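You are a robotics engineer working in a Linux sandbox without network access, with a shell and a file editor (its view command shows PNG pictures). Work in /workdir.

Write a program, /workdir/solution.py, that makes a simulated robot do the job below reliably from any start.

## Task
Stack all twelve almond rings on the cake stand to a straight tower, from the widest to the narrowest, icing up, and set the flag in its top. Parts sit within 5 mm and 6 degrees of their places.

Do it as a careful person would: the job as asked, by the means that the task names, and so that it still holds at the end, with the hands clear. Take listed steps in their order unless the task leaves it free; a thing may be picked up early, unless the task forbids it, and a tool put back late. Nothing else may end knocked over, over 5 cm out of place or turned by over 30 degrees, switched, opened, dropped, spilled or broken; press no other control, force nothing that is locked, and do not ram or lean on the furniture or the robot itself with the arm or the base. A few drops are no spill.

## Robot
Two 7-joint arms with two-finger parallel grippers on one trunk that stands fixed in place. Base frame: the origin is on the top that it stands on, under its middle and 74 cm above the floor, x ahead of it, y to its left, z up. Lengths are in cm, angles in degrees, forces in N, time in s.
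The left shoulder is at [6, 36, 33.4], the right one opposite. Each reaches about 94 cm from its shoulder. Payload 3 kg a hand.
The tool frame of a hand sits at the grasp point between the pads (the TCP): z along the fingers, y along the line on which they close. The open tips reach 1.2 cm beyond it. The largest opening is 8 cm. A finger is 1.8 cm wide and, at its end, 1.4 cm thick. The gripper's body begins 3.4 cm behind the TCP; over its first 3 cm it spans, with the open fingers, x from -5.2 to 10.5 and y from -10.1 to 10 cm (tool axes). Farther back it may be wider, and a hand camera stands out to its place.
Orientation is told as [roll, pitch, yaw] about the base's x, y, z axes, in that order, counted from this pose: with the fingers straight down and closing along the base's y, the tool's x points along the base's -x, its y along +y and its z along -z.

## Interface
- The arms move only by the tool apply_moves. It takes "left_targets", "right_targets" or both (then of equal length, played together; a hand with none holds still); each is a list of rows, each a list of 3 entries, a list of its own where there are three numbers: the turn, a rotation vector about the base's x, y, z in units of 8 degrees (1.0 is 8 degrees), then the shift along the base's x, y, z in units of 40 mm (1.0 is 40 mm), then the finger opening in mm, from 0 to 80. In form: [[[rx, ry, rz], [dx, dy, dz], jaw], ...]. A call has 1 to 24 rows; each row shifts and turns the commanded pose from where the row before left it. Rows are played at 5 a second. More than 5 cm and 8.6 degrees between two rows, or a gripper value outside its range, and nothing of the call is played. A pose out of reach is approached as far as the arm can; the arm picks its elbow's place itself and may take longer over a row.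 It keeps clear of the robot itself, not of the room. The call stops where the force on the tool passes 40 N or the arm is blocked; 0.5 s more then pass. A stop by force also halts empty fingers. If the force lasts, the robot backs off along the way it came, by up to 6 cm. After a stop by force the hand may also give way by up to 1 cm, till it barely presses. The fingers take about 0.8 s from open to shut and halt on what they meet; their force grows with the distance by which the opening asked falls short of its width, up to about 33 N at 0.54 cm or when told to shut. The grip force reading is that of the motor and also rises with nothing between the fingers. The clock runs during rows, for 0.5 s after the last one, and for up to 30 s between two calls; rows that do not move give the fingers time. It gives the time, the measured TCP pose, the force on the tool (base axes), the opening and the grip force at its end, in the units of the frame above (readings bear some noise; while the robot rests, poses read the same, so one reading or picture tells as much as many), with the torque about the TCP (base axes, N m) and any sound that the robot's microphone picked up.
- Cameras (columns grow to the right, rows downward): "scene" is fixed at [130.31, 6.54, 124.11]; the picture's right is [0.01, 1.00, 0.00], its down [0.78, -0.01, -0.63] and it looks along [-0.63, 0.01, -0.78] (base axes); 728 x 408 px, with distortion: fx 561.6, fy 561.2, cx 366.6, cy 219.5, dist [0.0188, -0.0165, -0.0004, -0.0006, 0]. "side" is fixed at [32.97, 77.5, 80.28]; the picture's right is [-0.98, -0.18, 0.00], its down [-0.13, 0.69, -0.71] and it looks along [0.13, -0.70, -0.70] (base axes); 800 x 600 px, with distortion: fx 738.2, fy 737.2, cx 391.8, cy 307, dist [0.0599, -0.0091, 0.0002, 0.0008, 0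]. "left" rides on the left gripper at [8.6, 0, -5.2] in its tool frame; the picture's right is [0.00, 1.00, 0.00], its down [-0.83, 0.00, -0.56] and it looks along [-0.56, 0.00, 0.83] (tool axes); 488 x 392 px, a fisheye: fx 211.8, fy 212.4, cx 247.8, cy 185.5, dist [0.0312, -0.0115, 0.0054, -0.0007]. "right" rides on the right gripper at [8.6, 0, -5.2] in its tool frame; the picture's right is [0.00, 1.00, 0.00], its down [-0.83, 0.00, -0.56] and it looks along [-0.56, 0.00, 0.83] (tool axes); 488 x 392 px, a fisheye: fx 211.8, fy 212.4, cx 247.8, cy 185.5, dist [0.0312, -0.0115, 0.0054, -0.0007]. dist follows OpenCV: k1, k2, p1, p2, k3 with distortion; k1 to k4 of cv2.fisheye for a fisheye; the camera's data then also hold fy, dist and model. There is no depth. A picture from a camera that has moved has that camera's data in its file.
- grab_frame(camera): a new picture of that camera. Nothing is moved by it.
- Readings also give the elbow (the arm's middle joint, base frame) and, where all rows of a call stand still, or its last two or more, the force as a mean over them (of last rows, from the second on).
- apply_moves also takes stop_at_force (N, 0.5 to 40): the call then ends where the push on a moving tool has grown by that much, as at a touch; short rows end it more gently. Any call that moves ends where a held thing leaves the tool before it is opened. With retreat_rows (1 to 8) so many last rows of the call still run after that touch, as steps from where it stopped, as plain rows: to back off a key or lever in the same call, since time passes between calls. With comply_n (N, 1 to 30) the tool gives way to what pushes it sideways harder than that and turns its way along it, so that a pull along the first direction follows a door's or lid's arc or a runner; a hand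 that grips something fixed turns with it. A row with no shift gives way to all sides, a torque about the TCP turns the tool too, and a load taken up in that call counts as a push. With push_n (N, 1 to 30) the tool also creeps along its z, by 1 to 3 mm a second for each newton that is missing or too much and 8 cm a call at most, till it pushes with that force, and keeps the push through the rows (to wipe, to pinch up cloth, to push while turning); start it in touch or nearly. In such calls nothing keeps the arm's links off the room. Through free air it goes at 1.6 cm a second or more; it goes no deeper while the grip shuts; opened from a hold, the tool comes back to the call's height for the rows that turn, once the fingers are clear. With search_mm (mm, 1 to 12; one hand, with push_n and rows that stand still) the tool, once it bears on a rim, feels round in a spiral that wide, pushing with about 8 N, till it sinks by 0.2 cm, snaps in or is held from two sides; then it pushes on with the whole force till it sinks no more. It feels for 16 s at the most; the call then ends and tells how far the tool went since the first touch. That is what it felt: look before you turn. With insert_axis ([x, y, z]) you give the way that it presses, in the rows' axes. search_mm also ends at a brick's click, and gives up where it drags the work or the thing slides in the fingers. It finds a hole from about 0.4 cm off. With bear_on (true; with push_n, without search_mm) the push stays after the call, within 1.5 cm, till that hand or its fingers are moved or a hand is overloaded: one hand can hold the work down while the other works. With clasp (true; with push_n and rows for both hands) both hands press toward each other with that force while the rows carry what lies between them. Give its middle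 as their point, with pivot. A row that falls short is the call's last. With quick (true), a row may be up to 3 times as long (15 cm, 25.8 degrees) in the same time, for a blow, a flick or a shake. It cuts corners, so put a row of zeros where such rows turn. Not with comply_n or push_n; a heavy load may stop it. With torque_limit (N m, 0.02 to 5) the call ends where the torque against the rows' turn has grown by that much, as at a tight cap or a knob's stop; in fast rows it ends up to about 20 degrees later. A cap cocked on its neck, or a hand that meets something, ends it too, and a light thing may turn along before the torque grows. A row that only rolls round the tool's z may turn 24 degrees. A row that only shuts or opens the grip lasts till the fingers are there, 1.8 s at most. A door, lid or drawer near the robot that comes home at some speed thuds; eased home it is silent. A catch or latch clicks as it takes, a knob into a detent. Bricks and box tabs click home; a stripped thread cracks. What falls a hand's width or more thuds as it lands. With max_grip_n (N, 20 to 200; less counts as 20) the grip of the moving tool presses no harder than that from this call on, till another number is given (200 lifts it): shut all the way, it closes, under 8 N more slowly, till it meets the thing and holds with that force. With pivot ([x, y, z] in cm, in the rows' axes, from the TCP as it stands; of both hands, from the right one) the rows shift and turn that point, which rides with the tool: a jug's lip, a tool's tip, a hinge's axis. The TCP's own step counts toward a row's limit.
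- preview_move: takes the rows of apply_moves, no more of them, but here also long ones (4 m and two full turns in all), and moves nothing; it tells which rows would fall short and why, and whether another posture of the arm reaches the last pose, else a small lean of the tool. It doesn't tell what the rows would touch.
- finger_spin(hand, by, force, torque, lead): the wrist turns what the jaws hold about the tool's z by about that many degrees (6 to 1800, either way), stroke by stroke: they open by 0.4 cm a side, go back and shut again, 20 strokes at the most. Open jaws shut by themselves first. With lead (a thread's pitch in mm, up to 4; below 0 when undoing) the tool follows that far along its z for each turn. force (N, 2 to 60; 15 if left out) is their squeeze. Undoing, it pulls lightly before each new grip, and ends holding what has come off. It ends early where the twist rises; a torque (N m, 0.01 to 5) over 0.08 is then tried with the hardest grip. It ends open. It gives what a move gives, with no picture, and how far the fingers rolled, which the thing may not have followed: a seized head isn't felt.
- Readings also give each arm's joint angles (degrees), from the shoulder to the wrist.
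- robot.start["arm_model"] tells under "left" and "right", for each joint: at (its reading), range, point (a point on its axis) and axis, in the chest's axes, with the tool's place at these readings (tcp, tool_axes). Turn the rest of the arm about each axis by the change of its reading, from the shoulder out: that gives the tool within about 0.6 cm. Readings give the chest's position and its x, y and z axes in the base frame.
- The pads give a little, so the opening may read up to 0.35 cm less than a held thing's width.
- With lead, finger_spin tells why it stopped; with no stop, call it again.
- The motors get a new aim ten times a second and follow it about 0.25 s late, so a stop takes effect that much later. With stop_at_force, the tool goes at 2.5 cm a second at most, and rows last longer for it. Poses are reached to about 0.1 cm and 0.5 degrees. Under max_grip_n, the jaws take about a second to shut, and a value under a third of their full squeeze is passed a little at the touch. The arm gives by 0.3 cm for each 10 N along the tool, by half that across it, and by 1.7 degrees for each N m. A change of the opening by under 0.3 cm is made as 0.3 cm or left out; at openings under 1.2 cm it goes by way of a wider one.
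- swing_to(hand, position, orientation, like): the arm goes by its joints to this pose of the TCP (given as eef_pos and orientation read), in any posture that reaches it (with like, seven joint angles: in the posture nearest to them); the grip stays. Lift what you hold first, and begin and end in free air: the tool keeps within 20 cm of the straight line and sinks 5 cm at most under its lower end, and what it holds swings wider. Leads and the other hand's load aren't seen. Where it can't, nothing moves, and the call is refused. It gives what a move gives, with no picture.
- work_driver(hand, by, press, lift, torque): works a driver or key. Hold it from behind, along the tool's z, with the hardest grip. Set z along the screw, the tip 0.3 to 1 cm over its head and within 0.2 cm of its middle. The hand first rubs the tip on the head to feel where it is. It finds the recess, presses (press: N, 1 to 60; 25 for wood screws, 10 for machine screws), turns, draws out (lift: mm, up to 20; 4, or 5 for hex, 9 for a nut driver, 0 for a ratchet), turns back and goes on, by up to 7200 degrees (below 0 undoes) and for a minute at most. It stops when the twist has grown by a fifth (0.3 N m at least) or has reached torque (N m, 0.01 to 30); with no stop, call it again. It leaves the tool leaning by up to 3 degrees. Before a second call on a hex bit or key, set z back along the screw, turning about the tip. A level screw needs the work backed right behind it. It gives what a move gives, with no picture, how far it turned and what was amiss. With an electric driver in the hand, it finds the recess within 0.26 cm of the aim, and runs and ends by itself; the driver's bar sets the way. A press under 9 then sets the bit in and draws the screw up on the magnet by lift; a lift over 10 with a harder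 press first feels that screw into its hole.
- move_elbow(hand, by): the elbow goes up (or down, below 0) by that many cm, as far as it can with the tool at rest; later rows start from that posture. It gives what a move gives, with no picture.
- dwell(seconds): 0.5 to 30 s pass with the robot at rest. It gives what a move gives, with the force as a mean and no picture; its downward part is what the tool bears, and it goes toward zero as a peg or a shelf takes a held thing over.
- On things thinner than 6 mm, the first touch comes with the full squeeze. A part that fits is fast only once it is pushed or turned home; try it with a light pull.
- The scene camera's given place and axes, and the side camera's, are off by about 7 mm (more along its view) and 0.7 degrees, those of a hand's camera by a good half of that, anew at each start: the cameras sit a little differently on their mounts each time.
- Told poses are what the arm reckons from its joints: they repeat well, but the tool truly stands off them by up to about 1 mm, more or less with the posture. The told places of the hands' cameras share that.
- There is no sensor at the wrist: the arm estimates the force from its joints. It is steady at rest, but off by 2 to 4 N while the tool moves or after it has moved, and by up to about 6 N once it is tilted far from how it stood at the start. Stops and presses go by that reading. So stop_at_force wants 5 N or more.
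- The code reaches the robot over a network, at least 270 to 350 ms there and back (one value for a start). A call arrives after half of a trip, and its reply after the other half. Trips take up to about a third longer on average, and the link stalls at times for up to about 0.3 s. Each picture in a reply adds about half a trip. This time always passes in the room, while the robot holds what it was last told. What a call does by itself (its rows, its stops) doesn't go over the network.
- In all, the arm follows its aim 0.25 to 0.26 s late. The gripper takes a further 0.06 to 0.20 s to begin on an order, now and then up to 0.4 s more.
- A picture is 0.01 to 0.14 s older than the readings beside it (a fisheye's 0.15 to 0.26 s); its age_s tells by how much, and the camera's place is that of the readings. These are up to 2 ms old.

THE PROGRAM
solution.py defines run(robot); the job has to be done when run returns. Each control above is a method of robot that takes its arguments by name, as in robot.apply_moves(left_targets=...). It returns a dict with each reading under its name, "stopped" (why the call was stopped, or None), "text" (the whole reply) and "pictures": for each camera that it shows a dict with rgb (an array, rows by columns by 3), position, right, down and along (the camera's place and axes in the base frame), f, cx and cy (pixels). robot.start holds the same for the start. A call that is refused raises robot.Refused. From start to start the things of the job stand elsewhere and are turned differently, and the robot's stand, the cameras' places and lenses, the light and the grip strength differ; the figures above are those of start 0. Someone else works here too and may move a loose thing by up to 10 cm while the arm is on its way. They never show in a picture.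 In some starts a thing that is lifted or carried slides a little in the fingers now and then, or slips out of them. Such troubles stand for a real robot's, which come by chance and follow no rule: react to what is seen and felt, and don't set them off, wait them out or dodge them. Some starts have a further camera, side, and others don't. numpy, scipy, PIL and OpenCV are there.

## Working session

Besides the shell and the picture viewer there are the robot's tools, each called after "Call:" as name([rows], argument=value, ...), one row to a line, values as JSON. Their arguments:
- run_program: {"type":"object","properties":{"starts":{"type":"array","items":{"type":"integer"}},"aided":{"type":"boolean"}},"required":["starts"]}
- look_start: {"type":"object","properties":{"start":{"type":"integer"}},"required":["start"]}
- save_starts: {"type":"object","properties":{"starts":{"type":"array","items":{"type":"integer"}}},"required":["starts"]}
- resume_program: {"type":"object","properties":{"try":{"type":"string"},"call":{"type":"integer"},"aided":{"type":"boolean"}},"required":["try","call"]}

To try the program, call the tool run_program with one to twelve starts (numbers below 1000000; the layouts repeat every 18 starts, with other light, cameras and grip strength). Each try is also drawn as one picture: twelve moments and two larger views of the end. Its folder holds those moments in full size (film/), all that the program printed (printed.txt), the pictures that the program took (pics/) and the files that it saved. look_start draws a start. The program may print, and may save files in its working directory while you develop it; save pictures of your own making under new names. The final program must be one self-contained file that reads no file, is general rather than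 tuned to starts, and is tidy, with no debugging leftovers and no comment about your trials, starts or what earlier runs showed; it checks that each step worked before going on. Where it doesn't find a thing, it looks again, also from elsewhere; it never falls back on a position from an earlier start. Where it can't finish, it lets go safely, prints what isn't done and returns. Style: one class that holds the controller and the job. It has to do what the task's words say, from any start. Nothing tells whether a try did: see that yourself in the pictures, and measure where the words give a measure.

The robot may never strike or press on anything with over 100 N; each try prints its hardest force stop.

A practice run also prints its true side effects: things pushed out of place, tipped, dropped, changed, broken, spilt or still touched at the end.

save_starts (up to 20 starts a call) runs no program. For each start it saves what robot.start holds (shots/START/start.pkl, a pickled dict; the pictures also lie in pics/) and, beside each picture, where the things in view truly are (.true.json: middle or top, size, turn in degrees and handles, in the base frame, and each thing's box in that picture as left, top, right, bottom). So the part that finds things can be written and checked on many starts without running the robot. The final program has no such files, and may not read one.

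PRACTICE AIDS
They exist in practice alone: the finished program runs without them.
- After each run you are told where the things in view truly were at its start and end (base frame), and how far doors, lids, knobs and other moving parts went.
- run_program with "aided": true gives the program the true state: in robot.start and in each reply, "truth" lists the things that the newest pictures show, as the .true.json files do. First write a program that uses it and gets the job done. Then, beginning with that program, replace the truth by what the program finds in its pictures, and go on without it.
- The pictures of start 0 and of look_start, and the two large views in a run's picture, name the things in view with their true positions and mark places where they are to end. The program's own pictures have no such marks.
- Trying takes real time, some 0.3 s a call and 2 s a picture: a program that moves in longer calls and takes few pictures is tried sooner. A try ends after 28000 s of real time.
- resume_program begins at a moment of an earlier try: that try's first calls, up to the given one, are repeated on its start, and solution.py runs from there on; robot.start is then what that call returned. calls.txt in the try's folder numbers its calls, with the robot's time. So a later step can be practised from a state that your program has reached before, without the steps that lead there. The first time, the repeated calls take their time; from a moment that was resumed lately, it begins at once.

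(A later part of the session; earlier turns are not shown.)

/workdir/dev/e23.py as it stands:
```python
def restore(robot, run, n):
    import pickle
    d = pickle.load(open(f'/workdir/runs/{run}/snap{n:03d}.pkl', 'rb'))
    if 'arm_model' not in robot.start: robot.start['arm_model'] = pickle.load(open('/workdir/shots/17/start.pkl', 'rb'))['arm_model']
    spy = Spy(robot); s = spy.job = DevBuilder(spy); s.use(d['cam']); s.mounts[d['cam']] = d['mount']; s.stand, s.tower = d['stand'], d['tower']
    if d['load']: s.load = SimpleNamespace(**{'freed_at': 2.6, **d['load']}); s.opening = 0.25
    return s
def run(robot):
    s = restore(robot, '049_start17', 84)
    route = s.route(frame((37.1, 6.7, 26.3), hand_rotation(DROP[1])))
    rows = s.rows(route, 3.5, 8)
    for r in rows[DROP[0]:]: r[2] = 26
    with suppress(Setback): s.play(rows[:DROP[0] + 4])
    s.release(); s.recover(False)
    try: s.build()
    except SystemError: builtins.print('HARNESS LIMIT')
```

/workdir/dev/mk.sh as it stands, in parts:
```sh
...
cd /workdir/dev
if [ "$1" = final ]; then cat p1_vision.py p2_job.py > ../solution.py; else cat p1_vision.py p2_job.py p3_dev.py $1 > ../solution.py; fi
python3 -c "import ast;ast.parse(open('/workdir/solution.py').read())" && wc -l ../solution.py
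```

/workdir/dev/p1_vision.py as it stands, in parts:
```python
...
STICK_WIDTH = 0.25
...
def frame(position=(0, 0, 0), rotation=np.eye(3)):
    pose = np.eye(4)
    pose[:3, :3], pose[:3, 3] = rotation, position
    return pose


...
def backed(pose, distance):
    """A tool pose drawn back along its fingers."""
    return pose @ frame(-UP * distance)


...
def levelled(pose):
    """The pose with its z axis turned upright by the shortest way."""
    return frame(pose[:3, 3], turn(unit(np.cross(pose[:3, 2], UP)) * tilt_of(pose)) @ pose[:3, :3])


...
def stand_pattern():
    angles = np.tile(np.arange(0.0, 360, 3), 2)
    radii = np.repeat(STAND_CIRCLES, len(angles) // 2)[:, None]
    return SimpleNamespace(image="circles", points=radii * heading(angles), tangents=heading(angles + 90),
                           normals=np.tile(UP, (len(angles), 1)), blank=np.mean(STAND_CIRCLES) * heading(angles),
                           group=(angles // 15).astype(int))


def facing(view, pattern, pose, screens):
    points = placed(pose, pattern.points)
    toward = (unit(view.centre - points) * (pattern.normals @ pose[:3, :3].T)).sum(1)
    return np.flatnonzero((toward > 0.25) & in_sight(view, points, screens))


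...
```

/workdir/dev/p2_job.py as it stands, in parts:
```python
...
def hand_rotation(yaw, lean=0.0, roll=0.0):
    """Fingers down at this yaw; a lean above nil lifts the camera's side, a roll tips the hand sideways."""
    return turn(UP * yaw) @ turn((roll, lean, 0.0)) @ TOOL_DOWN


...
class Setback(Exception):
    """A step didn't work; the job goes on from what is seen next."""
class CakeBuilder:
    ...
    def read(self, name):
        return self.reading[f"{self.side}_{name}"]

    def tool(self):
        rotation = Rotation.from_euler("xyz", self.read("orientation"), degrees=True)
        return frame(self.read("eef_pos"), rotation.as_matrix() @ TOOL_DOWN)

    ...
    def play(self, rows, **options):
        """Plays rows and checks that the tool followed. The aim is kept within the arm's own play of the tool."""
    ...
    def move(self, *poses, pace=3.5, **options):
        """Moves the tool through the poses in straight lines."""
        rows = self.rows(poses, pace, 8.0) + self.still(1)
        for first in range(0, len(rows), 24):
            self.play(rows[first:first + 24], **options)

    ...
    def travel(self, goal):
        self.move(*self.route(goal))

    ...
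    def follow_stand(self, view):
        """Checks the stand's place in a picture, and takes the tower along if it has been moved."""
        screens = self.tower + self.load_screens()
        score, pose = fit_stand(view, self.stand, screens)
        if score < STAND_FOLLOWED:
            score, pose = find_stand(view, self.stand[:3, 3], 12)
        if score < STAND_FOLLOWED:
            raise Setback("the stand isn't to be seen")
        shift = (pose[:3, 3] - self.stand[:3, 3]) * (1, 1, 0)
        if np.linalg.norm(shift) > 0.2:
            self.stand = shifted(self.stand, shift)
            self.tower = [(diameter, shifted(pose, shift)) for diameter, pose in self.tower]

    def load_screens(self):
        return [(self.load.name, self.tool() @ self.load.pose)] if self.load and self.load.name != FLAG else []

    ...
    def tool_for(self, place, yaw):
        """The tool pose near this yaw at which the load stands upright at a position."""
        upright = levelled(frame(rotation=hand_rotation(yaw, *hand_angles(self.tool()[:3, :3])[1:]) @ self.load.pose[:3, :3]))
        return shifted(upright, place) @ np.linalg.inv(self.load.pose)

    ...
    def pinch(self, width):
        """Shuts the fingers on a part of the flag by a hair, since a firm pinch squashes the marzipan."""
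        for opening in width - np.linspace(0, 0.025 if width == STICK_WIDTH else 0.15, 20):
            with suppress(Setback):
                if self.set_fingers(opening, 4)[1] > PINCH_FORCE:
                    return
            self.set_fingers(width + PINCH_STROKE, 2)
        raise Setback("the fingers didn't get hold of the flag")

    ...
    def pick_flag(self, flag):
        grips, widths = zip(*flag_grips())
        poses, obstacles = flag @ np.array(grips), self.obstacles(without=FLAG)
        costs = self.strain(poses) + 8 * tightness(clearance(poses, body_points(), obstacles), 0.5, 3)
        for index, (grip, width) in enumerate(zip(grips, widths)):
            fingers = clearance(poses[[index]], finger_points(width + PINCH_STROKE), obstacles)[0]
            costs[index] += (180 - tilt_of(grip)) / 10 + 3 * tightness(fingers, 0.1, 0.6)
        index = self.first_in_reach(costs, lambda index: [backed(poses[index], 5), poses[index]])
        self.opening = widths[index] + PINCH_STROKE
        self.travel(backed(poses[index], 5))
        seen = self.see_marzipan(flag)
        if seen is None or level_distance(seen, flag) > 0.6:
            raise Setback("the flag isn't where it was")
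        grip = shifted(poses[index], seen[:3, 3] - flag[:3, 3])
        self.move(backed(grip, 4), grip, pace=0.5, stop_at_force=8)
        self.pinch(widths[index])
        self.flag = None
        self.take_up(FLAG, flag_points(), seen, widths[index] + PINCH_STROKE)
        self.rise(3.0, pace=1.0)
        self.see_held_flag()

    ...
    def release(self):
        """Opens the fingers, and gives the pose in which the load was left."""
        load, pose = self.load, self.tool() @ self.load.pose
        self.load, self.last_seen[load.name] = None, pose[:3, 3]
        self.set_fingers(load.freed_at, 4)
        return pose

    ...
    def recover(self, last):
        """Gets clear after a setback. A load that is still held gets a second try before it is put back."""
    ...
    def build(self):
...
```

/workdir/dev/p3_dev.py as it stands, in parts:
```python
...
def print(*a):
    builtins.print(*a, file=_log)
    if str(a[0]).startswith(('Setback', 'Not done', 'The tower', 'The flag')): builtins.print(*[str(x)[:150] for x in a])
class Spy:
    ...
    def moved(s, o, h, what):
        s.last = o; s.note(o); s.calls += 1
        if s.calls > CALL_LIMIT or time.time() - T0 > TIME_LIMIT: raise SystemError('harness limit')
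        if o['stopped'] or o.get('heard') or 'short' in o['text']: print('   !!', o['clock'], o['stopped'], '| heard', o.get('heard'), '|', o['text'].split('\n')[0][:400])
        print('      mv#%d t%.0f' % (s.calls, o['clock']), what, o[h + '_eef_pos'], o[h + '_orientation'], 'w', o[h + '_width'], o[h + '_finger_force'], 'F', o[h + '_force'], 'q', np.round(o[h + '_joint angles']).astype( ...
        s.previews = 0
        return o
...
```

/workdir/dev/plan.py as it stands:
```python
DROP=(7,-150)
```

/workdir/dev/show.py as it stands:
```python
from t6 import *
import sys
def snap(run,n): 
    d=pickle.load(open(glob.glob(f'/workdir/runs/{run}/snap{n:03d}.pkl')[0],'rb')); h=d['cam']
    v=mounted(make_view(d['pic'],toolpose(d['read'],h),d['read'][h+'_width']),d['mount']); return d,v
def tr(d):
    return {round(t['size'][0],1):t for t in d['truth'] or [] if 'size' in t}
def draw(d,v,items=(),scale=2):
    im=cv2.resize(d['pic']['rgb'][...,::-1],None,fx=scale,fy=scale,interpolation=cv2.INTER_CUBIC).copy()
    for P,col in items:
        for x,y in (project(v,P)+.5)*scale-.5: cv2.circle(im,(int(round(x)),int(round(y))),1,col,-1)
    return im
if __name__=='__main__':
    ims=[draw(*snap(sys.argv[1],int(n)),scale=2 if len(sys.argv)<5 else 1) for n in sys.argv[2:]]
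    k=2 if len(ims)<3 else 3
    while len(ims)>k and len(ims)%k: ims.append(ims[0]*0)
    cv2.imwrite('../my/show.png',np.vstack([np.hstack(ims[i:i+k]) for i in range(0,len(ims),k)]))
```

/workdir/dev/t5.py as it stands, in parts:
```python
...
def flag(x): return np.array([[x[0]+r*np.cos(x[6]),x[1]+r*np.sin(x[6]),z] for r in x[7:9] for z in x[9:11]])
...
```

Call:
resume_program(try="049_start17", call=302, aided=true)

```text
start 17: the program ran to its end; ended at 831 s after 199 calls; force stops 0; side effects: none; picture: runs/054_start17/film.png
truly, at the start (base frame, cm): china cake stand middle [37.1, 6.7, 1.7], turned 45.0 degrees; almond ring middle [10.2, -16.3, 1.1], turned 45.0 degrees; almond ring middle [60.5, 35.7, 1.1], turned 74.0 degrees; almond ring middle [30.1, -16.0, 1.1], turned 119.0 degrees; almond ring middle [58.5, 16.1, 1.1], turned 148.0 degrees; almond ring middle [70.6, 24.6, 1.1], turned -175.0 degrees; almond ring middle [20.2, -4.2, 1.1], turned -130.0 degrees; almond ring middle [47.9, 28.7, 1.1], turned -101.0 degrees; almond ring middle [20.7, -28.6, 1.1], turned 62.0 degrees; almond ring middle [10.2, -16.3, 1.1], turned -19.0 degrees; almond ring middle [60.5, 35.7, 1.1], turned 10.0 degrees; almond ring middle [30.1, -16.0, 1.1], turned 55.0 degrees; almond ring middle [58.5, 16.1, 1.1], turned 84.0 degrees; marzipan top with flag middle [50.0, 19.6, 4.2], turned 47.0 degrees; almond ring tray middle [58.8, 25.9, 0.7], turned 37.0 degrees
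truly, at the end (base frame, cm): china cake stand middle [37.1, 6.7, 1.7], turned 45.0 degrees; almond ring middle [37.2, 6.8, 4.1], turned 147.0 degrees; almond ring middle [37.2, 6.7, 5.4], turned 37.0 degrees; almond ring middle [37.1, 6.8, 6.7], turned 140.0 degrees; almond ring middle [37.1, 6.8, 8.0], turned 119.0 degrees; almond ring middle [37.1, 6.8, 9.3], turned 156.0 degrees; almond ring middle [37.1, 6.8, 10.5], turned -102.0 degrees; almond ring middle [37.1, 6.8, 11.8], turned -130.0 degrees; almond ring middle [37.2, 6.8, 13.1], turned 90.0 degrees; almond ring middle [37.1, 6.7, 14.4], turned 18.0 degrees; almond ring middle [37.1, 6.7, 15.7], turned -40.0 degrees; almond ring middle [37.1, 6.8, 17.0], turned 72.0 degrees; almond ring middle [37.2, 6.8, 18.3], turned 70.0 degrees; marzipan top with flag middle [53.1, 19.2, 1.5], turned 148.0 degrees; almond ring tray middle [58.5, 26.0, 0.7], turned 36.0 degrees; chocolate ball middle [53.5, 26.0, -34.1], turned 45.0 degrees
The flag is 25.92 cm and 94.2 degrees off its place.
Setback: the stand isn't to be seen.
Setback: the stand isn't to be seen.
The flag is 25.96 cm and 95.0 degrees off its place.
Setback: the stand isn't to be seen.
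Setback: the stand isn't to be seen.
The flag is 26.06 cm and 93.4 degrees off its place.
Setback: the stand isn't to be seen.
Setback: the stand isn't to be seen.
The flag is 25.85 cm and 94.9 degrees off its place.
Setback: the stand isn't to be seen.
Setback: the stand isn't to be seen.
Not done: 0 rings aren't stacked, and the flag isn't set.
```

```bash
cd /workdir/dev; sed -n 10,52p ../runs/054_start17/log.txt | cut -c1-170; python3 show.py 054_start17 2 3 4 5 6 7
```

```text
      mv#9 t477 4 [37.24, 0.27, 27.41] [0.0, 19.9, -88.3] w 3.05 0.1 F [0.0, -1.2, 0.7] q [6, 1, 47, 125, -12, 72, -29] pv 1
      snap 1 ['search', 'look_down_at']
      seen  | stand [37.   6.8] | flag (array([53.5, 15.8,  2. ]), 131, 0.39)
      mv#12 t482 15 [50.91, 15.8, 15.4] [0.1, 0.2, 1.4] w 3.05 0.0 F [0.3, -0.1, 1.2] q [-4, 9, 28, 139, -7, 34, 31] pv 1
      snap 2 ['measure_flag', 'look_at']
      mv#15 t487 21 [53.94, 18.42, 15.39] [-0.1, 0.0, -98.7] w 3.05 0.0 F [0.8, -1.4, 0.9] q [-21, 14, 40, 135, -15, 36, -68] pv 1
      snap 3 ['measure_flag', 'look_at']
The flag is 25.92 cm and 94.2 degrees off its place.
== flag [[-0.8, -0.15, 0.58, 53.58], [0.55, 0.2, 0.81, 15.96], [-0.24, 0.97, -0.07, 1.91]]
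      mv#18 t491 9 [54.67, 18.09, 7.03] [3.9, -18.0, -126.7] w 5.46 0.0 F [2.1, -0.4, 0.2] q [-31, 34, 45, 131, -11, 29, -107] pv 1
      snap 4 ['pick_flag', 'see_marzipan']
      mv#20 t495 12 [54.07, 16.7, 2.24] [3.9, -17.9, -126.7] w 5.46 0.1 F [1.8, -0.4, -0.2] q [-24, 40, 38, 129, -15, 23, -104] pv 0
      mv#21 t497 4 [54.08, 16.71, 2.25] [3.9, -17.9, -126.7] w 3.11 0.7 F [2.0, -0.6, -0.1] q [-24, 40, 38, 129, -15, 23, -104] pv 0
      mv#22 t499 2 [54.07, 16.71, 2.24] [3.9, -17.9, -126.7] w 5.49 0.0 F [2.0, -0.4, -0.2] q [-24, 40, 38, 129, -15, 23, -104] pv 0
      mv#23 t501 4 [54.07, 16.71, 2.23] [3.9, -17.9, -126.6] w 3.14 0.0 F [1.6, -0.5, -0.4] q [-24, 40, 38, 129, -15, 23, -104] pv 0
      mv#24 t503 2 [54.07, 16.7, 2.23] [3.9, -17.9, -126.6] w 5.46 0.0 F [1.9, -0.6, -0.2] q [-24, 40, 38, 129, -15, 23, -104] pv 0
      mv#25 t505 4 [54.1, 16.7, 2.32] [3.9, -18.0, -126.6] w 3.08 0.9 F [2.1, 0.1, 0.6] q [-25, 40, 38, 129, -15, 23, -104] pv 0
      mv#26 t507 2 [54.1, 16.7, 2.31] [3.9, -18.0, -126.6] w 5.49 0.1 F [2.0, 0.2, -0.4] q [-25, 40, 38, 129, -15, 23, -104] pv 0
      mv#27 t509 4 [54.1, 16.7, 2.3] [3.9, -18.0, -126.6] w 3.08 0.8 F [1.9, 0.1, -0.6] q [-25, 40, 38, 129, -15, 23, -104] pv 0
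      mv#28 t511 2 [54.1, 16.7, 2.3] [3.9, -18.0, -126.6] w 5.49 0.1 F [1.8, 0.2, -0.4] q [-25, 40, 38, 129, -15, 23, -104] pv 0
      mv#29 t513 4 [54.1, 16.7, 2.29] [3.9, -18.0, -126.6] w 3.11 0.3 F [2.0, 0.2, -0.6] q [-25, 40, 38, 129, -15, 23, -104] pv 0
      mv#30 t515 2 [54.1, 16.7, 2.29] [3.9, -18.0, -126.6] w 5.49 0.0 F [1.8, 0.1, -0.7] q [-25, 40, 38, 129, -15, 23, -104] pv 0
      mv#31 t517 4 [54.1, 16.7, 2.28] [3.9, -18.0, -126.6] w 3.11 0.1 F [2.0, 0.1, -0.3] q [-25, 40, 38, 129, -15, 23, -104] pv 0
      mv#32 t519 2 [54.1, 16.7, 2.27] [3.9, -18.0, -126.6] w 5.49 0.1 F [2.0, 0.1, -0.6] q [-25, 40, 38, 129, -15, 23, -104] pv 0
      mv#33 t521 4 [54.09, 16.72, 2.26] [3.9, -18.0, -126.6] w 3.11 0.0 F [2.0, 0.1, -0.4] q [-24, 40, 38, 129, -15, 23, -104] pv 0
      mv#34 t523 2 [54.09, 16.71, 2.25] [3.9, -18.0, -126.6] w 5.49 0.0 F [2.0, 0.1, -0.3] q [-24, 40, 38, 129, -15, 23, -104] pv 0
      mv#35 t526 4 [54.08, 16.71, 2.29] [3.9, -18.0, -126.6] w 3.11 0.0 F [1.3, 0.4, 0.0] q [-25, 40, 38, 130, -15, 23, -104] pv 0
      mv#36 t527 2 [54.08, 16.71, 2.28] [3.9, -18.0, -126.6] w 5.49 0.0 F [1.5, 0.4, -0.1] q [-25, 40, 38, 129, -15, 23, -104] pv 0
      mv#37 t529 4 [54.08, 16.71, 2.27] [3.9, -18.0, -126.6] w 3.11 0.1 F [1.0, 0.3, -0.1] q [-25, 40, 38, 129, -15, 23, -104] pv 0
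      mv#38 t531 2 [54.08, 16.71, 2.27] [3.9, -18.0, -126.6] w 5.49 0.0 F [1.2, 0.2, 0.1] q [-25, 40, 38, 129, -15, 23, -104] pv 0
      mv#39 t533 4 [54.08, 16.71, 2.25] [3.9, -18.0, -126.6] w 3.11 0.0 F [1.2, 0.3, 0.1] q [-24, 40, 38, 129, -15, 23, -104] pv 0
      mv#40 t535 2 [54.08, 16.71, 2.25] [3.9, -18.0, -126.5] w 5.52 0.0 F [1.4, 0.3, 0.1] q [-24, 40, 38, 129, -15, 23, -104] pv 0
      mv#41 t538 4 [54.07, 16.69, 2.32] [3.9, -18.0, -126.5] w 3.05 1.4 F [1.5, -0.6, 1.8] q [-25, 40, 39, 130, -15, 23, -104] pv 0
      TRUE 6.5 [53.6, 18.7, 1.4] -> [53.6, 18.7, 4.4] tilt 95 yaw 145.0
      mv#42 t539 5 [54.14, 16.69, 5.26] [3.8, -18.0, -126.5] w 3.05 1.5 F [2.1, -1.1, -0.2] q [-28, 36, 42, 131, -13, 26, -104] pv 0
      snap 5 ['see_held_flag', 'see_marzipan']
      TRUE 6.5 [53.6, 18.7, 4.3] -> [36.2, 8.0, 24.3] tilt 1 yaw 123.0
      mv#45 t545 21 [36.67, 6.24, 22.9] [1.2, 76.1, -137.6] w 3.05 1.2 F [-0.4, -0.8, 2.0] q [23, 14, 48, 137, -70, 98, -27] pv 1
      snap 6 ['see_held_flag', 'see_marzipan']
    follow_stand find_stand 0.28 (array([30.18, 18.36,  4.34]), np.float64(0.0))
Setback: the stand isn't to be seen.
      TRUE 6.5 [36.2, 8.0, 24.3] -> [36.1, 8.0, 26.3] tilt 1 yaw 123.0
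      mv#47 t547 3 [36.67, 6.27, 24.92] [1.1, 76.1, -137.6] w 3.05 1.8 F [-1.5, -0.4, 0.1] q [23, 10, 48, 138, -68, 96, -30] pv 0
```

View /workdir/my/show.png

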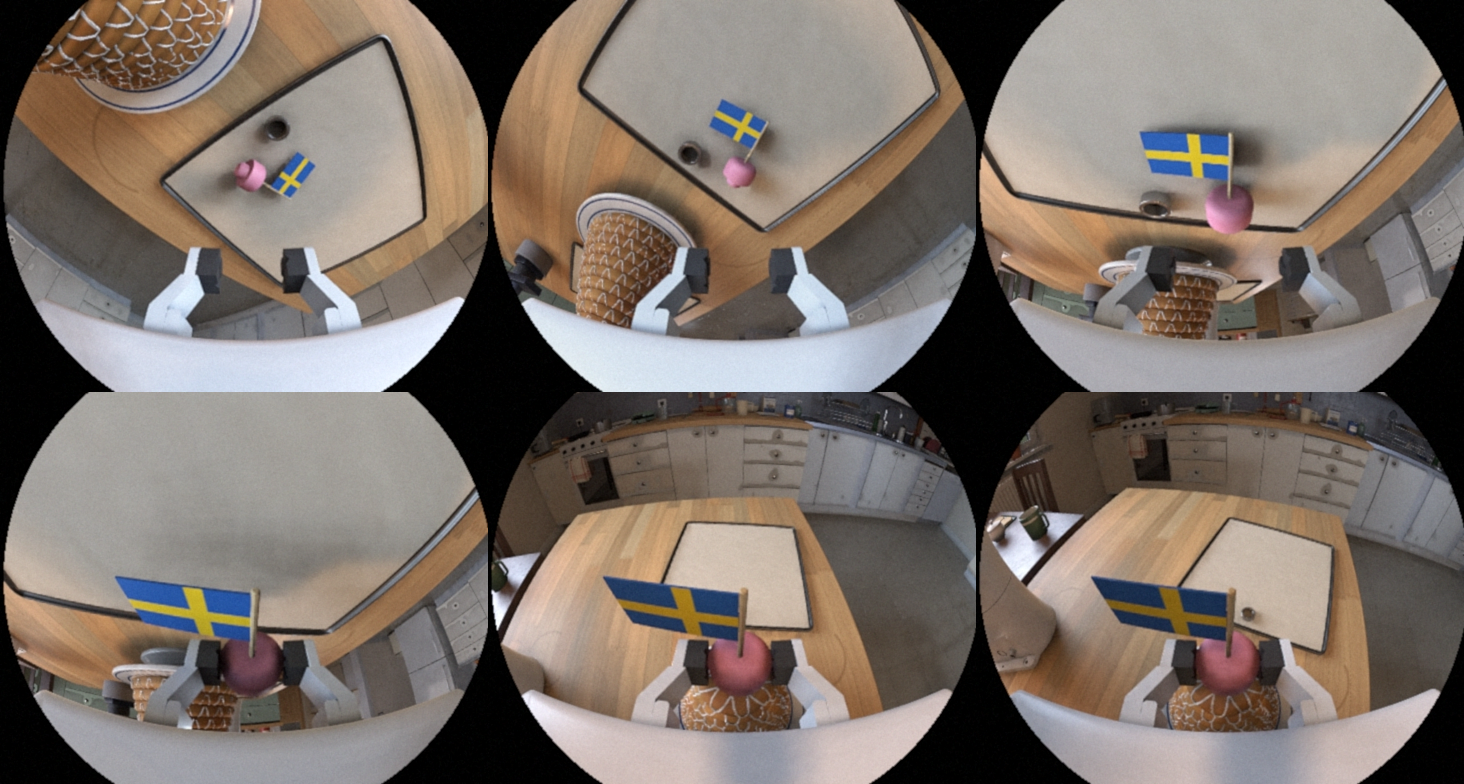

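```bash
cd /workdir/dev; python3 - <<'E'
s=open('p2_job.py').read()
s=s.replace('''        """Checks the stand's place in a picture, and takes the tower along if it has been moved."""
        screens = self.tower + self.load_screens()
''','''        """Checks the stand's place in a picture that can show it, and takes the tower along if it has been moved."""
        screens = self.tower + self.load_screens()
        if len(facing(view, stand_pattern(), self.stand, screens)) < len(stand_pattern().points) / 4:
            return
''')
s=s.replace("for opening in width - np.linspace(0, 0.025 if width == STICK_WIDTH else 0.15, 20):","for opening in width * np.linspace(1, 0.9, 20):")
open('p2_job.py','w').write(s)
E
cat > e24.py <<'E'
def run(robot):
    s = restore(robot, '049_start17', 84)
    rng = np.random.default_rng(SEED)
    try:
        for k in range(COUNT):
            if s.load is None:
                s.flag_is_set = False
                s.pick_flag(levelled(s.flag.pose)); s.travel(s.tool_for(np.array([48.7, 18.5, 5]), -130))
            route = s.route(frame((37.1, 6.7, 26.3), hand_rotation(rng.uniform(-160, -60))))
            rows = s.rows(route, 3.5, 8); n = int(rng.integers(3, len(rows)))
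            for r in rows[n:]: r[2] = 26
            with suppress(Setback): s.play(rows[:n + 4])
            builtins.print('DROP', n, len(rows))
            s.release(); s.recover(False); s.tries = 0
            s.build()
            if not s.flag_is_set: break
    except SystemError: builtins.print('HARNESS LIMIT')
E
sed -n '1,/^    return s/p' e23.py > restore.py
echo "SEED,COUNT=1,8" > plan.py; cat p1_vision.py p2_job.py p3_dev.py plan.py restore.py e24.py > ../solution.py
```

```text
(no output)
```

Call:
resume_program(try="049_start17", call=302, aided=true)

```text
start 17: the program ran to its end; ended at 815 s after 200 calls; force stops 0; side effects: none; picture: runs/055_start17/film.png
truly, at the start (base frame, cm): china cake stand middle [37.1, 6.7, 1.7], turned 45.0 degrees; almond ring middle [10.2, -16.3, 1.1], turned 45.0 degrees; almond ring middle [60.5, 35.7, 1.1], turned 74.0 degrees; almond ring middle [30.1, -16.0, 1.1], turned 119.0 degrees; almond ring middle [58.5, 16.1, 1.1], turned 148.0 degrees; almond ring middle [70.6, 24.6, 1.1], turned -175.0 degrees; almond ring middle [20.2, -4.2, 1.1], turned -130.0 degrees; almond ring middle [47.9, 28.7, 1.1], turned -101.0 degrees; almond ring middle [20.7, -28.6, 1.1], turned 62.0 degrees; almond ring middle [10.2, -16.3, 1.1], turned -19.0 degrees; almond ring middle [60.5, 35.7, 1.1], turned 10.0 degrees; almond ring middle [30.1, -16.0, 1.1], turned 55.0 degrees; almond ring middle [58.5, 16.1, 1.1], turned 84.0 degrees; marzipan top with flag middle [50.0, 19.6, 4.2], turned 47.0 degrees; almond ring tray middle [58.8, 25.9, 0.7], turned 37.0 degrees
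truly, at the end (base frame, cm): china cake stand middle [37.1, 6.7, 1.7], turned 45.0 degrees; almond ring middle [37.2, 6.8, 4.1], turned 147.0 degrees; almond ring middle [37.2, 6.7, 5.4], turned 37.0 degrees; almond ring middle [37.1, 6.8, 6.7], turned 140.0 degrees; almond ring middle [37.1, 6.8, 8.0], turned 119.0 degrees; almond ring middle [37.1, 6.8, 9.3], turned 156.0 degrees; almond ring middle [37.1, 6.8, 10.5], turned -102.0 degrees; almond ring middle [37.1, 6.8, 11.8], turned -130.0 degrees; almond ring middle [37.2, 6.8, 13.1], turned 90.0 degrees; almond ring middle [37.1, 6.8, 14.4], turned 18.0 degrees; almond ring middle [37.1, 6.8, 15.7], turned -40.0 degrees; almond ring middle [37.1, 6.8, 17.0], turned 72.0 degrees; almond ring middle [37.1, 6.7, 18.3], turned 70.0 degrees; marzipan top with flag middle [50.1, 13.3, 1.1], turned -50.0 degrees; almond ring tray middle [58.4, 26.4, 0.7], turned 36.0 degrees; almond ring sheet middle [19.7, -16.2, 0.4], turned 45.0 degrees
DROP 10 13
The flag is 24.89 cm and 45.4 degrees off its place.
The flag is 0.16 cm and 0.5 degrees off its place.
The tower stands and the flag is set.
DROP 11 12
The flag is 0.29 cm and 0.2 degrees off its place.
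The tower stands and the flag is set.
DROP 7 20
The flag is 21.83 cm and 95.0 degrees off its place.
Setback: the move was cut short (stopped in row 12 (left hand): the force on the tool changed by as much as was asked; the commanded pose now lies on 
The flag is 21.88 cm and 93.8 degrees off its place.
Setback: the move was cut short (stopped in row 11 (left hand): the force on the tool changed by as much as was asked; the commanded pose now lies on 
The flag is 21.84 cm and 93.8 degrees off its place.
Setback: the move was cut short (stopped in row 11 (left hand): the force on the tool changed by as much as was asked; the commanded pose now lies on 
The flag is 21.88 cm and 94.6 degrees off its place.
Setback: no clear pose is in reach.
The flag is 21.86 cm and 94.3 degrees off its place.
Setback: the move was cut short (stopped in row 11 (left hand): the force on the tool changed by as much as was asked; the commanded pose now lies on 
The flag is 21.86 cm and 93.3 degrees off its place.
Setback: no clear pose is in reach.
The flag is 21.87 cm and 94.4 degrees off its place.
Setback: the move was cut short (stopped in row 12 (left hand): the force on the tool changed by as much as was asked; the commanded pose now lies on 
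The flag is 21.82 cm and 94.6 degrees off its place.
Setback: the move was cut short (stopped in row 12 (left hand): the force on the tool changed by as much as was asked; the commanded pose now lies on 
Not done: 0 rings aren't stacked, and the flag isn't set.
```

```bash
cd /workdir/dev; grep -n -A9 "^== flag" ../runs/055_start17/log.txt | sed -n '30,75p' | cut -c1-190; n=$(grep -n "degrees off" ../runs/055_start17/log.txt | grep 21.83 | cut -d: -f1); sed -n "$((n-4)),$((n+4))p" ../runs/055_start17/log.txt | grep snap
```

```text
81-      mv#74 t593 4 [37.26, 6.89, 24.15] [0.1, 0.0, -145.1] w 0.31 0.1 F [-0.7, -0.6, 1.5] q [33, -13, 10, 148, 3, 45, -104] pv 0
82-      mv#75 t594 2 [37.26, 6.89, 24.15] [0.1, 0.0, -145.1] w 2.63 0.0 F [-0.5, -0.9, 1.5] q [33, -13, 10, 148, 3, 45, -104] pv 0
83-      mv#76 t597 4 [37.26, 6.89, 24.14] [0.1, 0.0, -145.1] w 0.25 4.9 F [-0.6, -0.9, 1.3] q [33, -13, 10, 148, 3, 45, -104] pv 0
--
107:== flag [[0.61, -0.16, 0.77, 47.36], [-0.78, 0.06, 0.63, 13.2], [-0.15, -0.99, -0.09, 1.54]]
108-      mv#98 t639 24 [48.47, 14.32, 17.07] [1.2, -4.4, -42.3] w 5.46 0.1 F [1.1, 0.1, 0.9] q [24, 2, 4, 145, 0, 28, -15] pv 1
109-      mv#99 t644 20 [49.33, 14.86, 6.56] [1.7, -18.9, -141.4] w 5.46 0.1 F [2.2, -1.3, -0.3] q [14, 22, 8, 134, 25, 35, -141] pv 0
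110-      snap 22 ['pick_flag', 'see_marzipan']
111-   !! 647.8 stopped in row 12 (left hand): the force on the tool changed by as much as was asked; the commanded pose now lies on the row's line, as far along as the tool got | heard None
112-      mv#101 t648 12 [48.21, 13.96, 2.32] [1.6, -18.9, -141.4] w 5.46 0.1 F [3.0, -1.6, 1.5] q [14, 28, 10, 133, 27, 29, -142] pv 0
113-Setback: the move was cut short (stopped in row 12 (left hand): the force on the tool changed by as much as was asked; the commanded pose now lies on the row's line, as far along as the 
114-      mv#102 t649 3 [48.21, 13.96, 2.34] [1.6, -18.9, -141.4] w 5.94 0.0 F [2.5, -1.5, 0.8] q [14, 28, 10, 133, 27, 29, -142] pv 0
115-      mv#103 t651 5 [48.17, 13.97, 8.26] [1.6, -18.9, -141.4] w 5.94 0.1 F [1.7, -0.3, 1.1] q [14, 19, 10, 136, 25, 36, -139] pv 0
116-      mv#105 t656 19 [37.24, 0.29, 28.19] [0.0, 19.8, -88.7] w 5.94 0.1 F [1.3, -0.2, -0.6] q [29, 0, 24, 124, -12, 72, -30] pv 1
--
125:== flag [[0.62, -0.14, 0.77, 47.29], [-0.77, 0.06, 0.63, 13.21], [-0.14, -0.99, -0.07, 1.45]]
126-      mv#114 t670 11 [49.03, 14.82, 6.46] [2.2, -17.6, -141.3] w 5.46 0.1 F [1.6, -0.5, 0.8] q [8, 22, 15, 135, 21, 32, -138] pv 1
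127-      snap 26 ['pick_flag', 'see_marzipan']
128-   !! 673.5 stopped in row 11 (left hand): the force on the tool changed by as much as was asked; the commanded pose now lies on the row's line, as far along as the tool got | heard None
129-      mv#116 t674 11 [48.13, 13.96, 2.34] [2.1, -17.5, -141.3] w 5.46 0.1 F [3.5, -0.1, 1.0] q [8, 28, 16, 135, 21, 26, -138] pv 0
130-Setback: the move was cut short (stopped in row 11 (left hand): the force on the tool changed by as much as was asked; the commanded pose now lies on the row's line, as far along as the 
131-      mv#117 t675 3 [48.12, 13.95, 2.35] [2.1, -17.6, -141.2] w 5.94 0.0 F [2.0, -1.2, 1.1] q [8, 28, 16, 135, 21, 26, -138] pv 0
132-      mv#118 t677 4 [48.12, 13.93, 8.34] [2.1, -17.5, -141.2] w 5.94 0.0 F [1.1, 0.2, -0.2] q [7, 19, 17, 137, 21, 33, -136] pv 0
133-      mv#120 t682 19 [37.23, 0.3, 28.16] [0.1, 20.2, -88.4] w 5.94 0.0 F [1.1, -0.9, 0.0] q [22, 0, 32, 124, -12, 73, -30] pv 1
134-      snap 27 ['check_tower', 'look_down_at']
--
142:== flag [[0.63, -0.13, 0.77, 47.28], [-0.77, 0.05, 0.64, 13.18], [-0.12, -0.99, -0.07, 1.47]]
143-      mv#129 t696 11 [48.97, 14.97, 6.64] [3.0, -17.4, -140.8] w 5.46 0.0 F [1.9, -0.8, 0.3] q [-1, 22, 23, 136, 16, 30, -134] pv 1
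144-      snap 30 ['pick_flag', 'see_marzipan']
145-   !! 699.2 stopped in row 11 (left hand): the force on the tool changed by as much as was asked; the commanded pose now lies on the row's line, as far along as the tool got | heard None
146-      mv#131 t699 11 [48.14, 13.97, 2.39] [2.9, -17.3, -140.8] w 5.43 0.0 F [3.0, 0.5, 1.0] q [1, 29, 22, 136, 15, 24, -133] pv 0
147-Setback: the move was cut short (stopped in row 11 (left hand): the force on the tool changed by as much as was asked; the commanded pose now lies on the row's line, as far along as the 
148-      mv#132 t701 3 [48.15, 13.96, 2.41] [2.9, -17.3, -140.8] w 5.94 0.0 F [2.3, -1.0, 0.6] q [1, 29, 22, 136, 15, 24, -133] pv 0
149-      mv#133 t702 5 [48.09, 13.96, 8.38] [2.9, -17.3, -140.8] w 5.94 0.0 F [1.4, -1.0, -0.5] q [-1, 19, 25, 138, 17, 31, -133] pv 0
150-      mv#135 t707 19 [37.15, 0.29, 28.18] [0.3, 20.4, -88.4] w 5.94 0.0 F [0.2, 0.0, -0.2] q [12, 0, 41, 124, -12, 73, -30] pv 1
151-      snap 31 ['check_tower', 'look_down_at']
--
159:== flag [[0.63, -0.13, 0.77, 47.28], [-0.77, 0.04, 0.64, 13.18], [-0.11, -0.99, -0.08, 1.43]]
160-Setback: no clear pose is in reach.
161-      mv#143 t721 3 [47.74, 15.75, 14.79] [-0.1, 0.1, -100.8] w 6.44 0.1 F [1.7, -1.1, 0.8] q [5, 5, 20, 144, -4, 31, -72] pv 0
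162-      mv#144 t723 5 [47.72, 15.76, 20.77] [-0.1, 0.1, -100.8] w 6.44 0.1 F [1.0, -1.8, 0.3] q [6, -3, 20, 143, 2, 40, -76] pv 0
163-      mv#146 t726 11 [32.23, 2.41, 28.1] [0.0, 20.3, -138.7] w 6.44 0.3 F [-0.4, -0.6, 0.2] q [21, -19, 37, 144, -11, 55, -76] pv 1
164-      snap 34 ['check_tower', 'look_down_at']
165-    check_tower find_ring 1.0 (array([36.92,  6.72, 18.07]), np.float64(1.1))
166-The 5.2 cm ring is 0.35 cm and 1.1 degrees off its place.
167-      mv#149 t730 12 [49.77, 14.09, 14.84] [0.1, 0.2, -160.5] w 6.44 0.0 F [0.8, -1.1, -1.0] q [11, 8, 15, 140, -4, 32, -131] pv 1
      snap 20 ['measure_flag', 'look_at']
      snap 21 ['measure_flag', 'look_at']
      snap 22 ['pick_flag', 'see_marzipan']
```

```bash
cd /workdir/dev; python3 show.py 055_start17 20 22; grep -n "5.2 cm ring is" ../runs/055_start17/log.txt | cut -c1-80; grep "check_tower find" ../runs/055_start17/log.txt
```

```text
8:The 5.2 cm ring is 0.25 cm and 1.7 degrees off its place.
97:The 5.2 cm ring is 0.36 cm and 1.3 degrees off its place.
119:The 5.2 cm ring is 0.28 cm and 1.6 degrees off its place.
136:The 5.2 cm ring is 0.34 cm and 1.2 degrees off its place.
153:The 5.2 cm ring is 0.33 cm and 2.1 degrees off its place.
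166:The 5.2 cm ring is 0.35 cm and 1.1 degrees off its place.
183:The 5.2 cm ring is 0.32 cm and 2.0 degrees off its place.
196:The 5.2 cm ring is 0.29 cm and 1.6 degrees off its place.
213:The 5.2 cm ring is 0.34 cm and 1.8 degrees off its place.
    check_tower find_ring 1.0 (array([37.  ,  6.82, 18.11]), np.float64(1.7))
    check_tower find_ring 0.75 (array([36.98,  6.72, 18.19]), np.float64(1.2))
    check_tower find_ring 0.99 (array([36.95,  6.75, 18.06]), np.float64(1.3))
    check_tower find_ring 0.99 (array([36.94,  6.71, 18.14]), np.float64(1.6))
    check_tower find_ring 0.99 (array([36.96,  6.74, 18.07]), np.float64(1.2))
    check_tower find_ring 0.99 (array([36.94,  6.73, 18.08]), np.float64(2.1))
    check_tower find_ring 1.0 (array([36.92,  6.72, 18.07]), np.float64(1.1))
    check_tower find_ring 0.99 (array([36.95,  6.73, 18.1 ]), np.float64(2.0))
    check_tower find_ring 0.99 (array([36.99,  6.72, 18.12]), np.float64(1.6))
    check_tower find_ring 0.99 (array([36.96,  6.74, 18.07]), np.float64(1.8))
```

View /workdir/my/show.png

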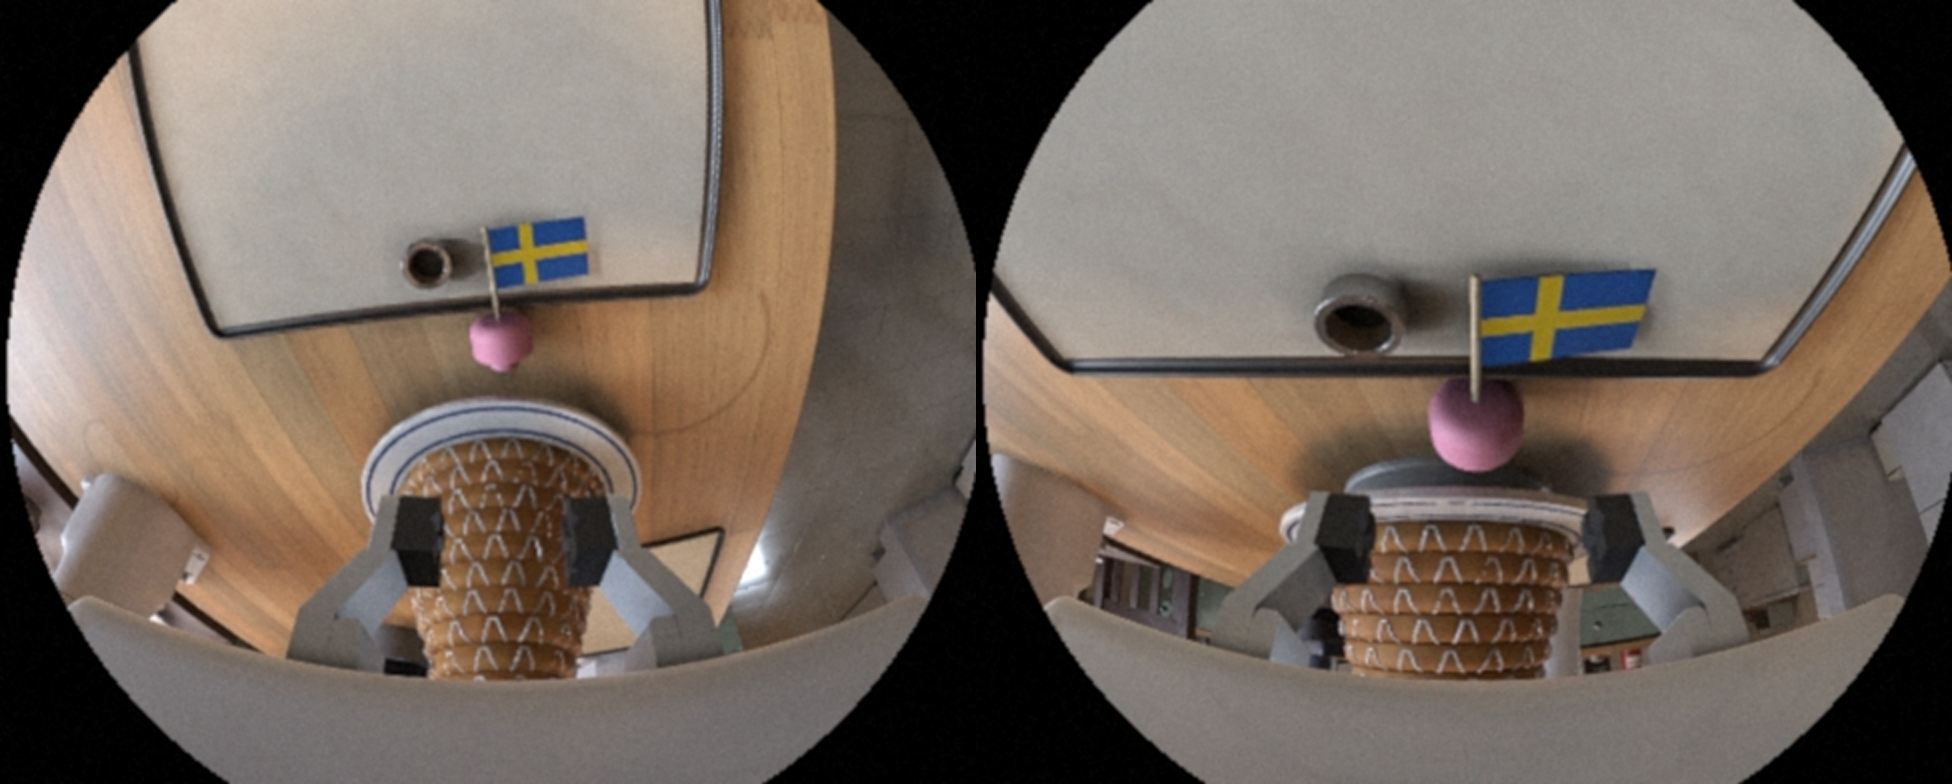

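```bash
cd /workdir/dev; python3 - <<'E'
s=open('p2_job.py').read()
s=s.replace('''        self.move(backed(grip, 4), grip, pace=0.5, stop_at_force=8)
        self.pinch(widths[index])
''','''        with suppress(Setback):
            self.move(backed(grip, 4), grip, pace=0.5, stop_at_force=6)
        if np.linalg.norm(self.tool()[:3, 3] - grip[:3, 3]) > 0.7:
            raise Setback("the fingers met something on their way to the flag")
        self.pinch(widths[index])
''')
open('p2_job.py','w').write(s)
E
echo "SEED,COUNT=2,10" > plan.py; cat p1_vision.py p2_job.py p3_dev.py plan.py restore.py e24.py > ../solution.py; sed -i 's/n = int(rng.integers(3, len(rows)))/n = int(rng.integers(3, 9))/' ../solution.py e24.py
```

```text
(no output)
```

Call:
resume_program(try="049_start17", call=302, aided=true)

```text
start 17: the program ran to its end; ended at 614 s after 95 calls; force stops 0; side effects: none; picture: runs/056_start17/film.png
truly, at the start (base frame, cm): china cake stand middle [37.1, 6.7, 1.7], turned 45.0 degrees; almond ring middle [10.2, -16.3, 1.1], turned 45.0 degrees; almond ring middle [60.5, 35.7, 1.1], turned 74.0 degrees; almond ring middle [30.1, -16.0, 1.1], turned 119.0 degrees; almond ring middle [58.5, 16.1, 1.1], turned 148.0 degrees; almond ring middle [70.6, 24.6, 1.1], turned -175.0 degrees; almond ring middle [20.2, -4.2, 1.1], turned -130.0 degrees; almond ring middle [47.9, 28.7, 1.1], turned -101.0 degrees; almond ring middle [20.7, -28.6, 1.1], turned 62.0 degrees; almond ring middle [10.2, -16.3, 1.1], turned -19.0 degrees; almond ring middle [60.5, 35.7, 1.1], turned 10.0 degrees; almond ring middle [30.1, -16.0, 1.1], turned 55.0 degrees; almond ring middle [58.5, 16.1, 1.1], turned 84.0 degrees; marzipan top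 with flag middle [50.0, 19.6, 4.2], turned 47.0 degrees; almond ring tray middle [58.8, 25.9, 0.7], turned 37.0 degrees
truly, at the end (base frame, cm): china cake stand middle [37.1, 6.7, 1.7], turned 45.0 degrees; almond ring middle [37.2, 6.8, 4.1], turned 147.0 degrees; almond ring middle [37.2, 6.7, 5.4], turned 37.0 degrees; almond ring middle [37.1, 6.8, 6.7], turned 140.0 degrees; almond ring middle [37.1, 6.8, 8.0], turned 119.0 degrees; almond ring middle [37.1, 6.8, 9.3], turned 156.0 degrees; almond ring middle [37.1, 6.8, 10.5], turned -102.0 degrees; almond ring middle [37.1, 6.8, 11.8], turned -130.0 degrees; almond ring middle [37.2, 6.8, 13.1], turned 90.0 degrees; almond ring middle [37.1, 6.7, 14.4], turned 18.0 degrees; almond ring middle [37.1, 6.8, 15.7], turned -40.0 degrees; almond ring middle [37.1, 6.8, 17.0], turned 72.0 degrees; almond ring middle [37.2, 6.8, 18.3], turned 70.0 degrees; marzipan top with flag middle [44.8, 15.1, 4.3], turned 50.0 degrees; almond ring tray middle [58.8, 25.9, 0.7], turned 37.0 degrees
DROP 3 12
The flag is 21.53 cm and 45.6 degrees off its place.
Setback: no clear pose is in reach.
The flag is 21.51 cm and 45.4 degrees off its place.
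Setback: no clear pose is in reach.
The flag is 21.49 cm and 45.7 degrees off its place.
Setback: no clear pose is in reach.
The flag is 21.50 cm and 45.6 degrees off its place.
Setback: no clear pose is in reach.
The flag is 21.49 cm and 45.7 degrees off its place.
Setback: no clear pose is in reach.
The flag is 21.46 cm and 45.6 degrees off its place.
Setback: no clear pose is in reach.
The flag is 21.50 cm and 46.0 degrees off its place.
Setback: no clear pose is in reach.
The flag is 21.48 cm and 46.4 degrees off its place.
Setback: no clear pose is in reach.
Not done: 0 rings aren't stacked, and the flag isn't set.
```

```bash
cd /workdir/dev; grep -A4 "^== flag" ../runs/056_start17/log.txt | head -6 | cut -c1-290; python3 show.py 056_start17 2 3
```

```text
== flag [[0.47, -0.67, -0.57, 45.13], [0.53, 0.73, -0.43, 15.17], [0.71, -0.1, 0.7, 1.49]]
Setback: no clear pose is in reach.
      mv#17 t488 3 [47.61, 15.67, 15.38] [-0.1, 0.0, -166.7] w 3.56 0.0 F [0.4, 0.2, -0.5] q [1, 4, 25, 144, -4, 32, -138] pv 0
      mv#18 t489 5 [47.62, 15.65, 21.42] [-0.1, 0.0, -166.7] w 3.56 0.0 F [0.3, -1.0, 0.5] q [1, -4, 25, 143, 3, 41, -143] pv 0
      mv#20 t495 21 [37.2, 0.48, 28.2] [-0.1, 20.0, -88.1] w 3.56 0.1 F [-0.5, -1.4, 0.0] q [0, 0, 53, 124, -12, 73, -30] pv 1
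--
```

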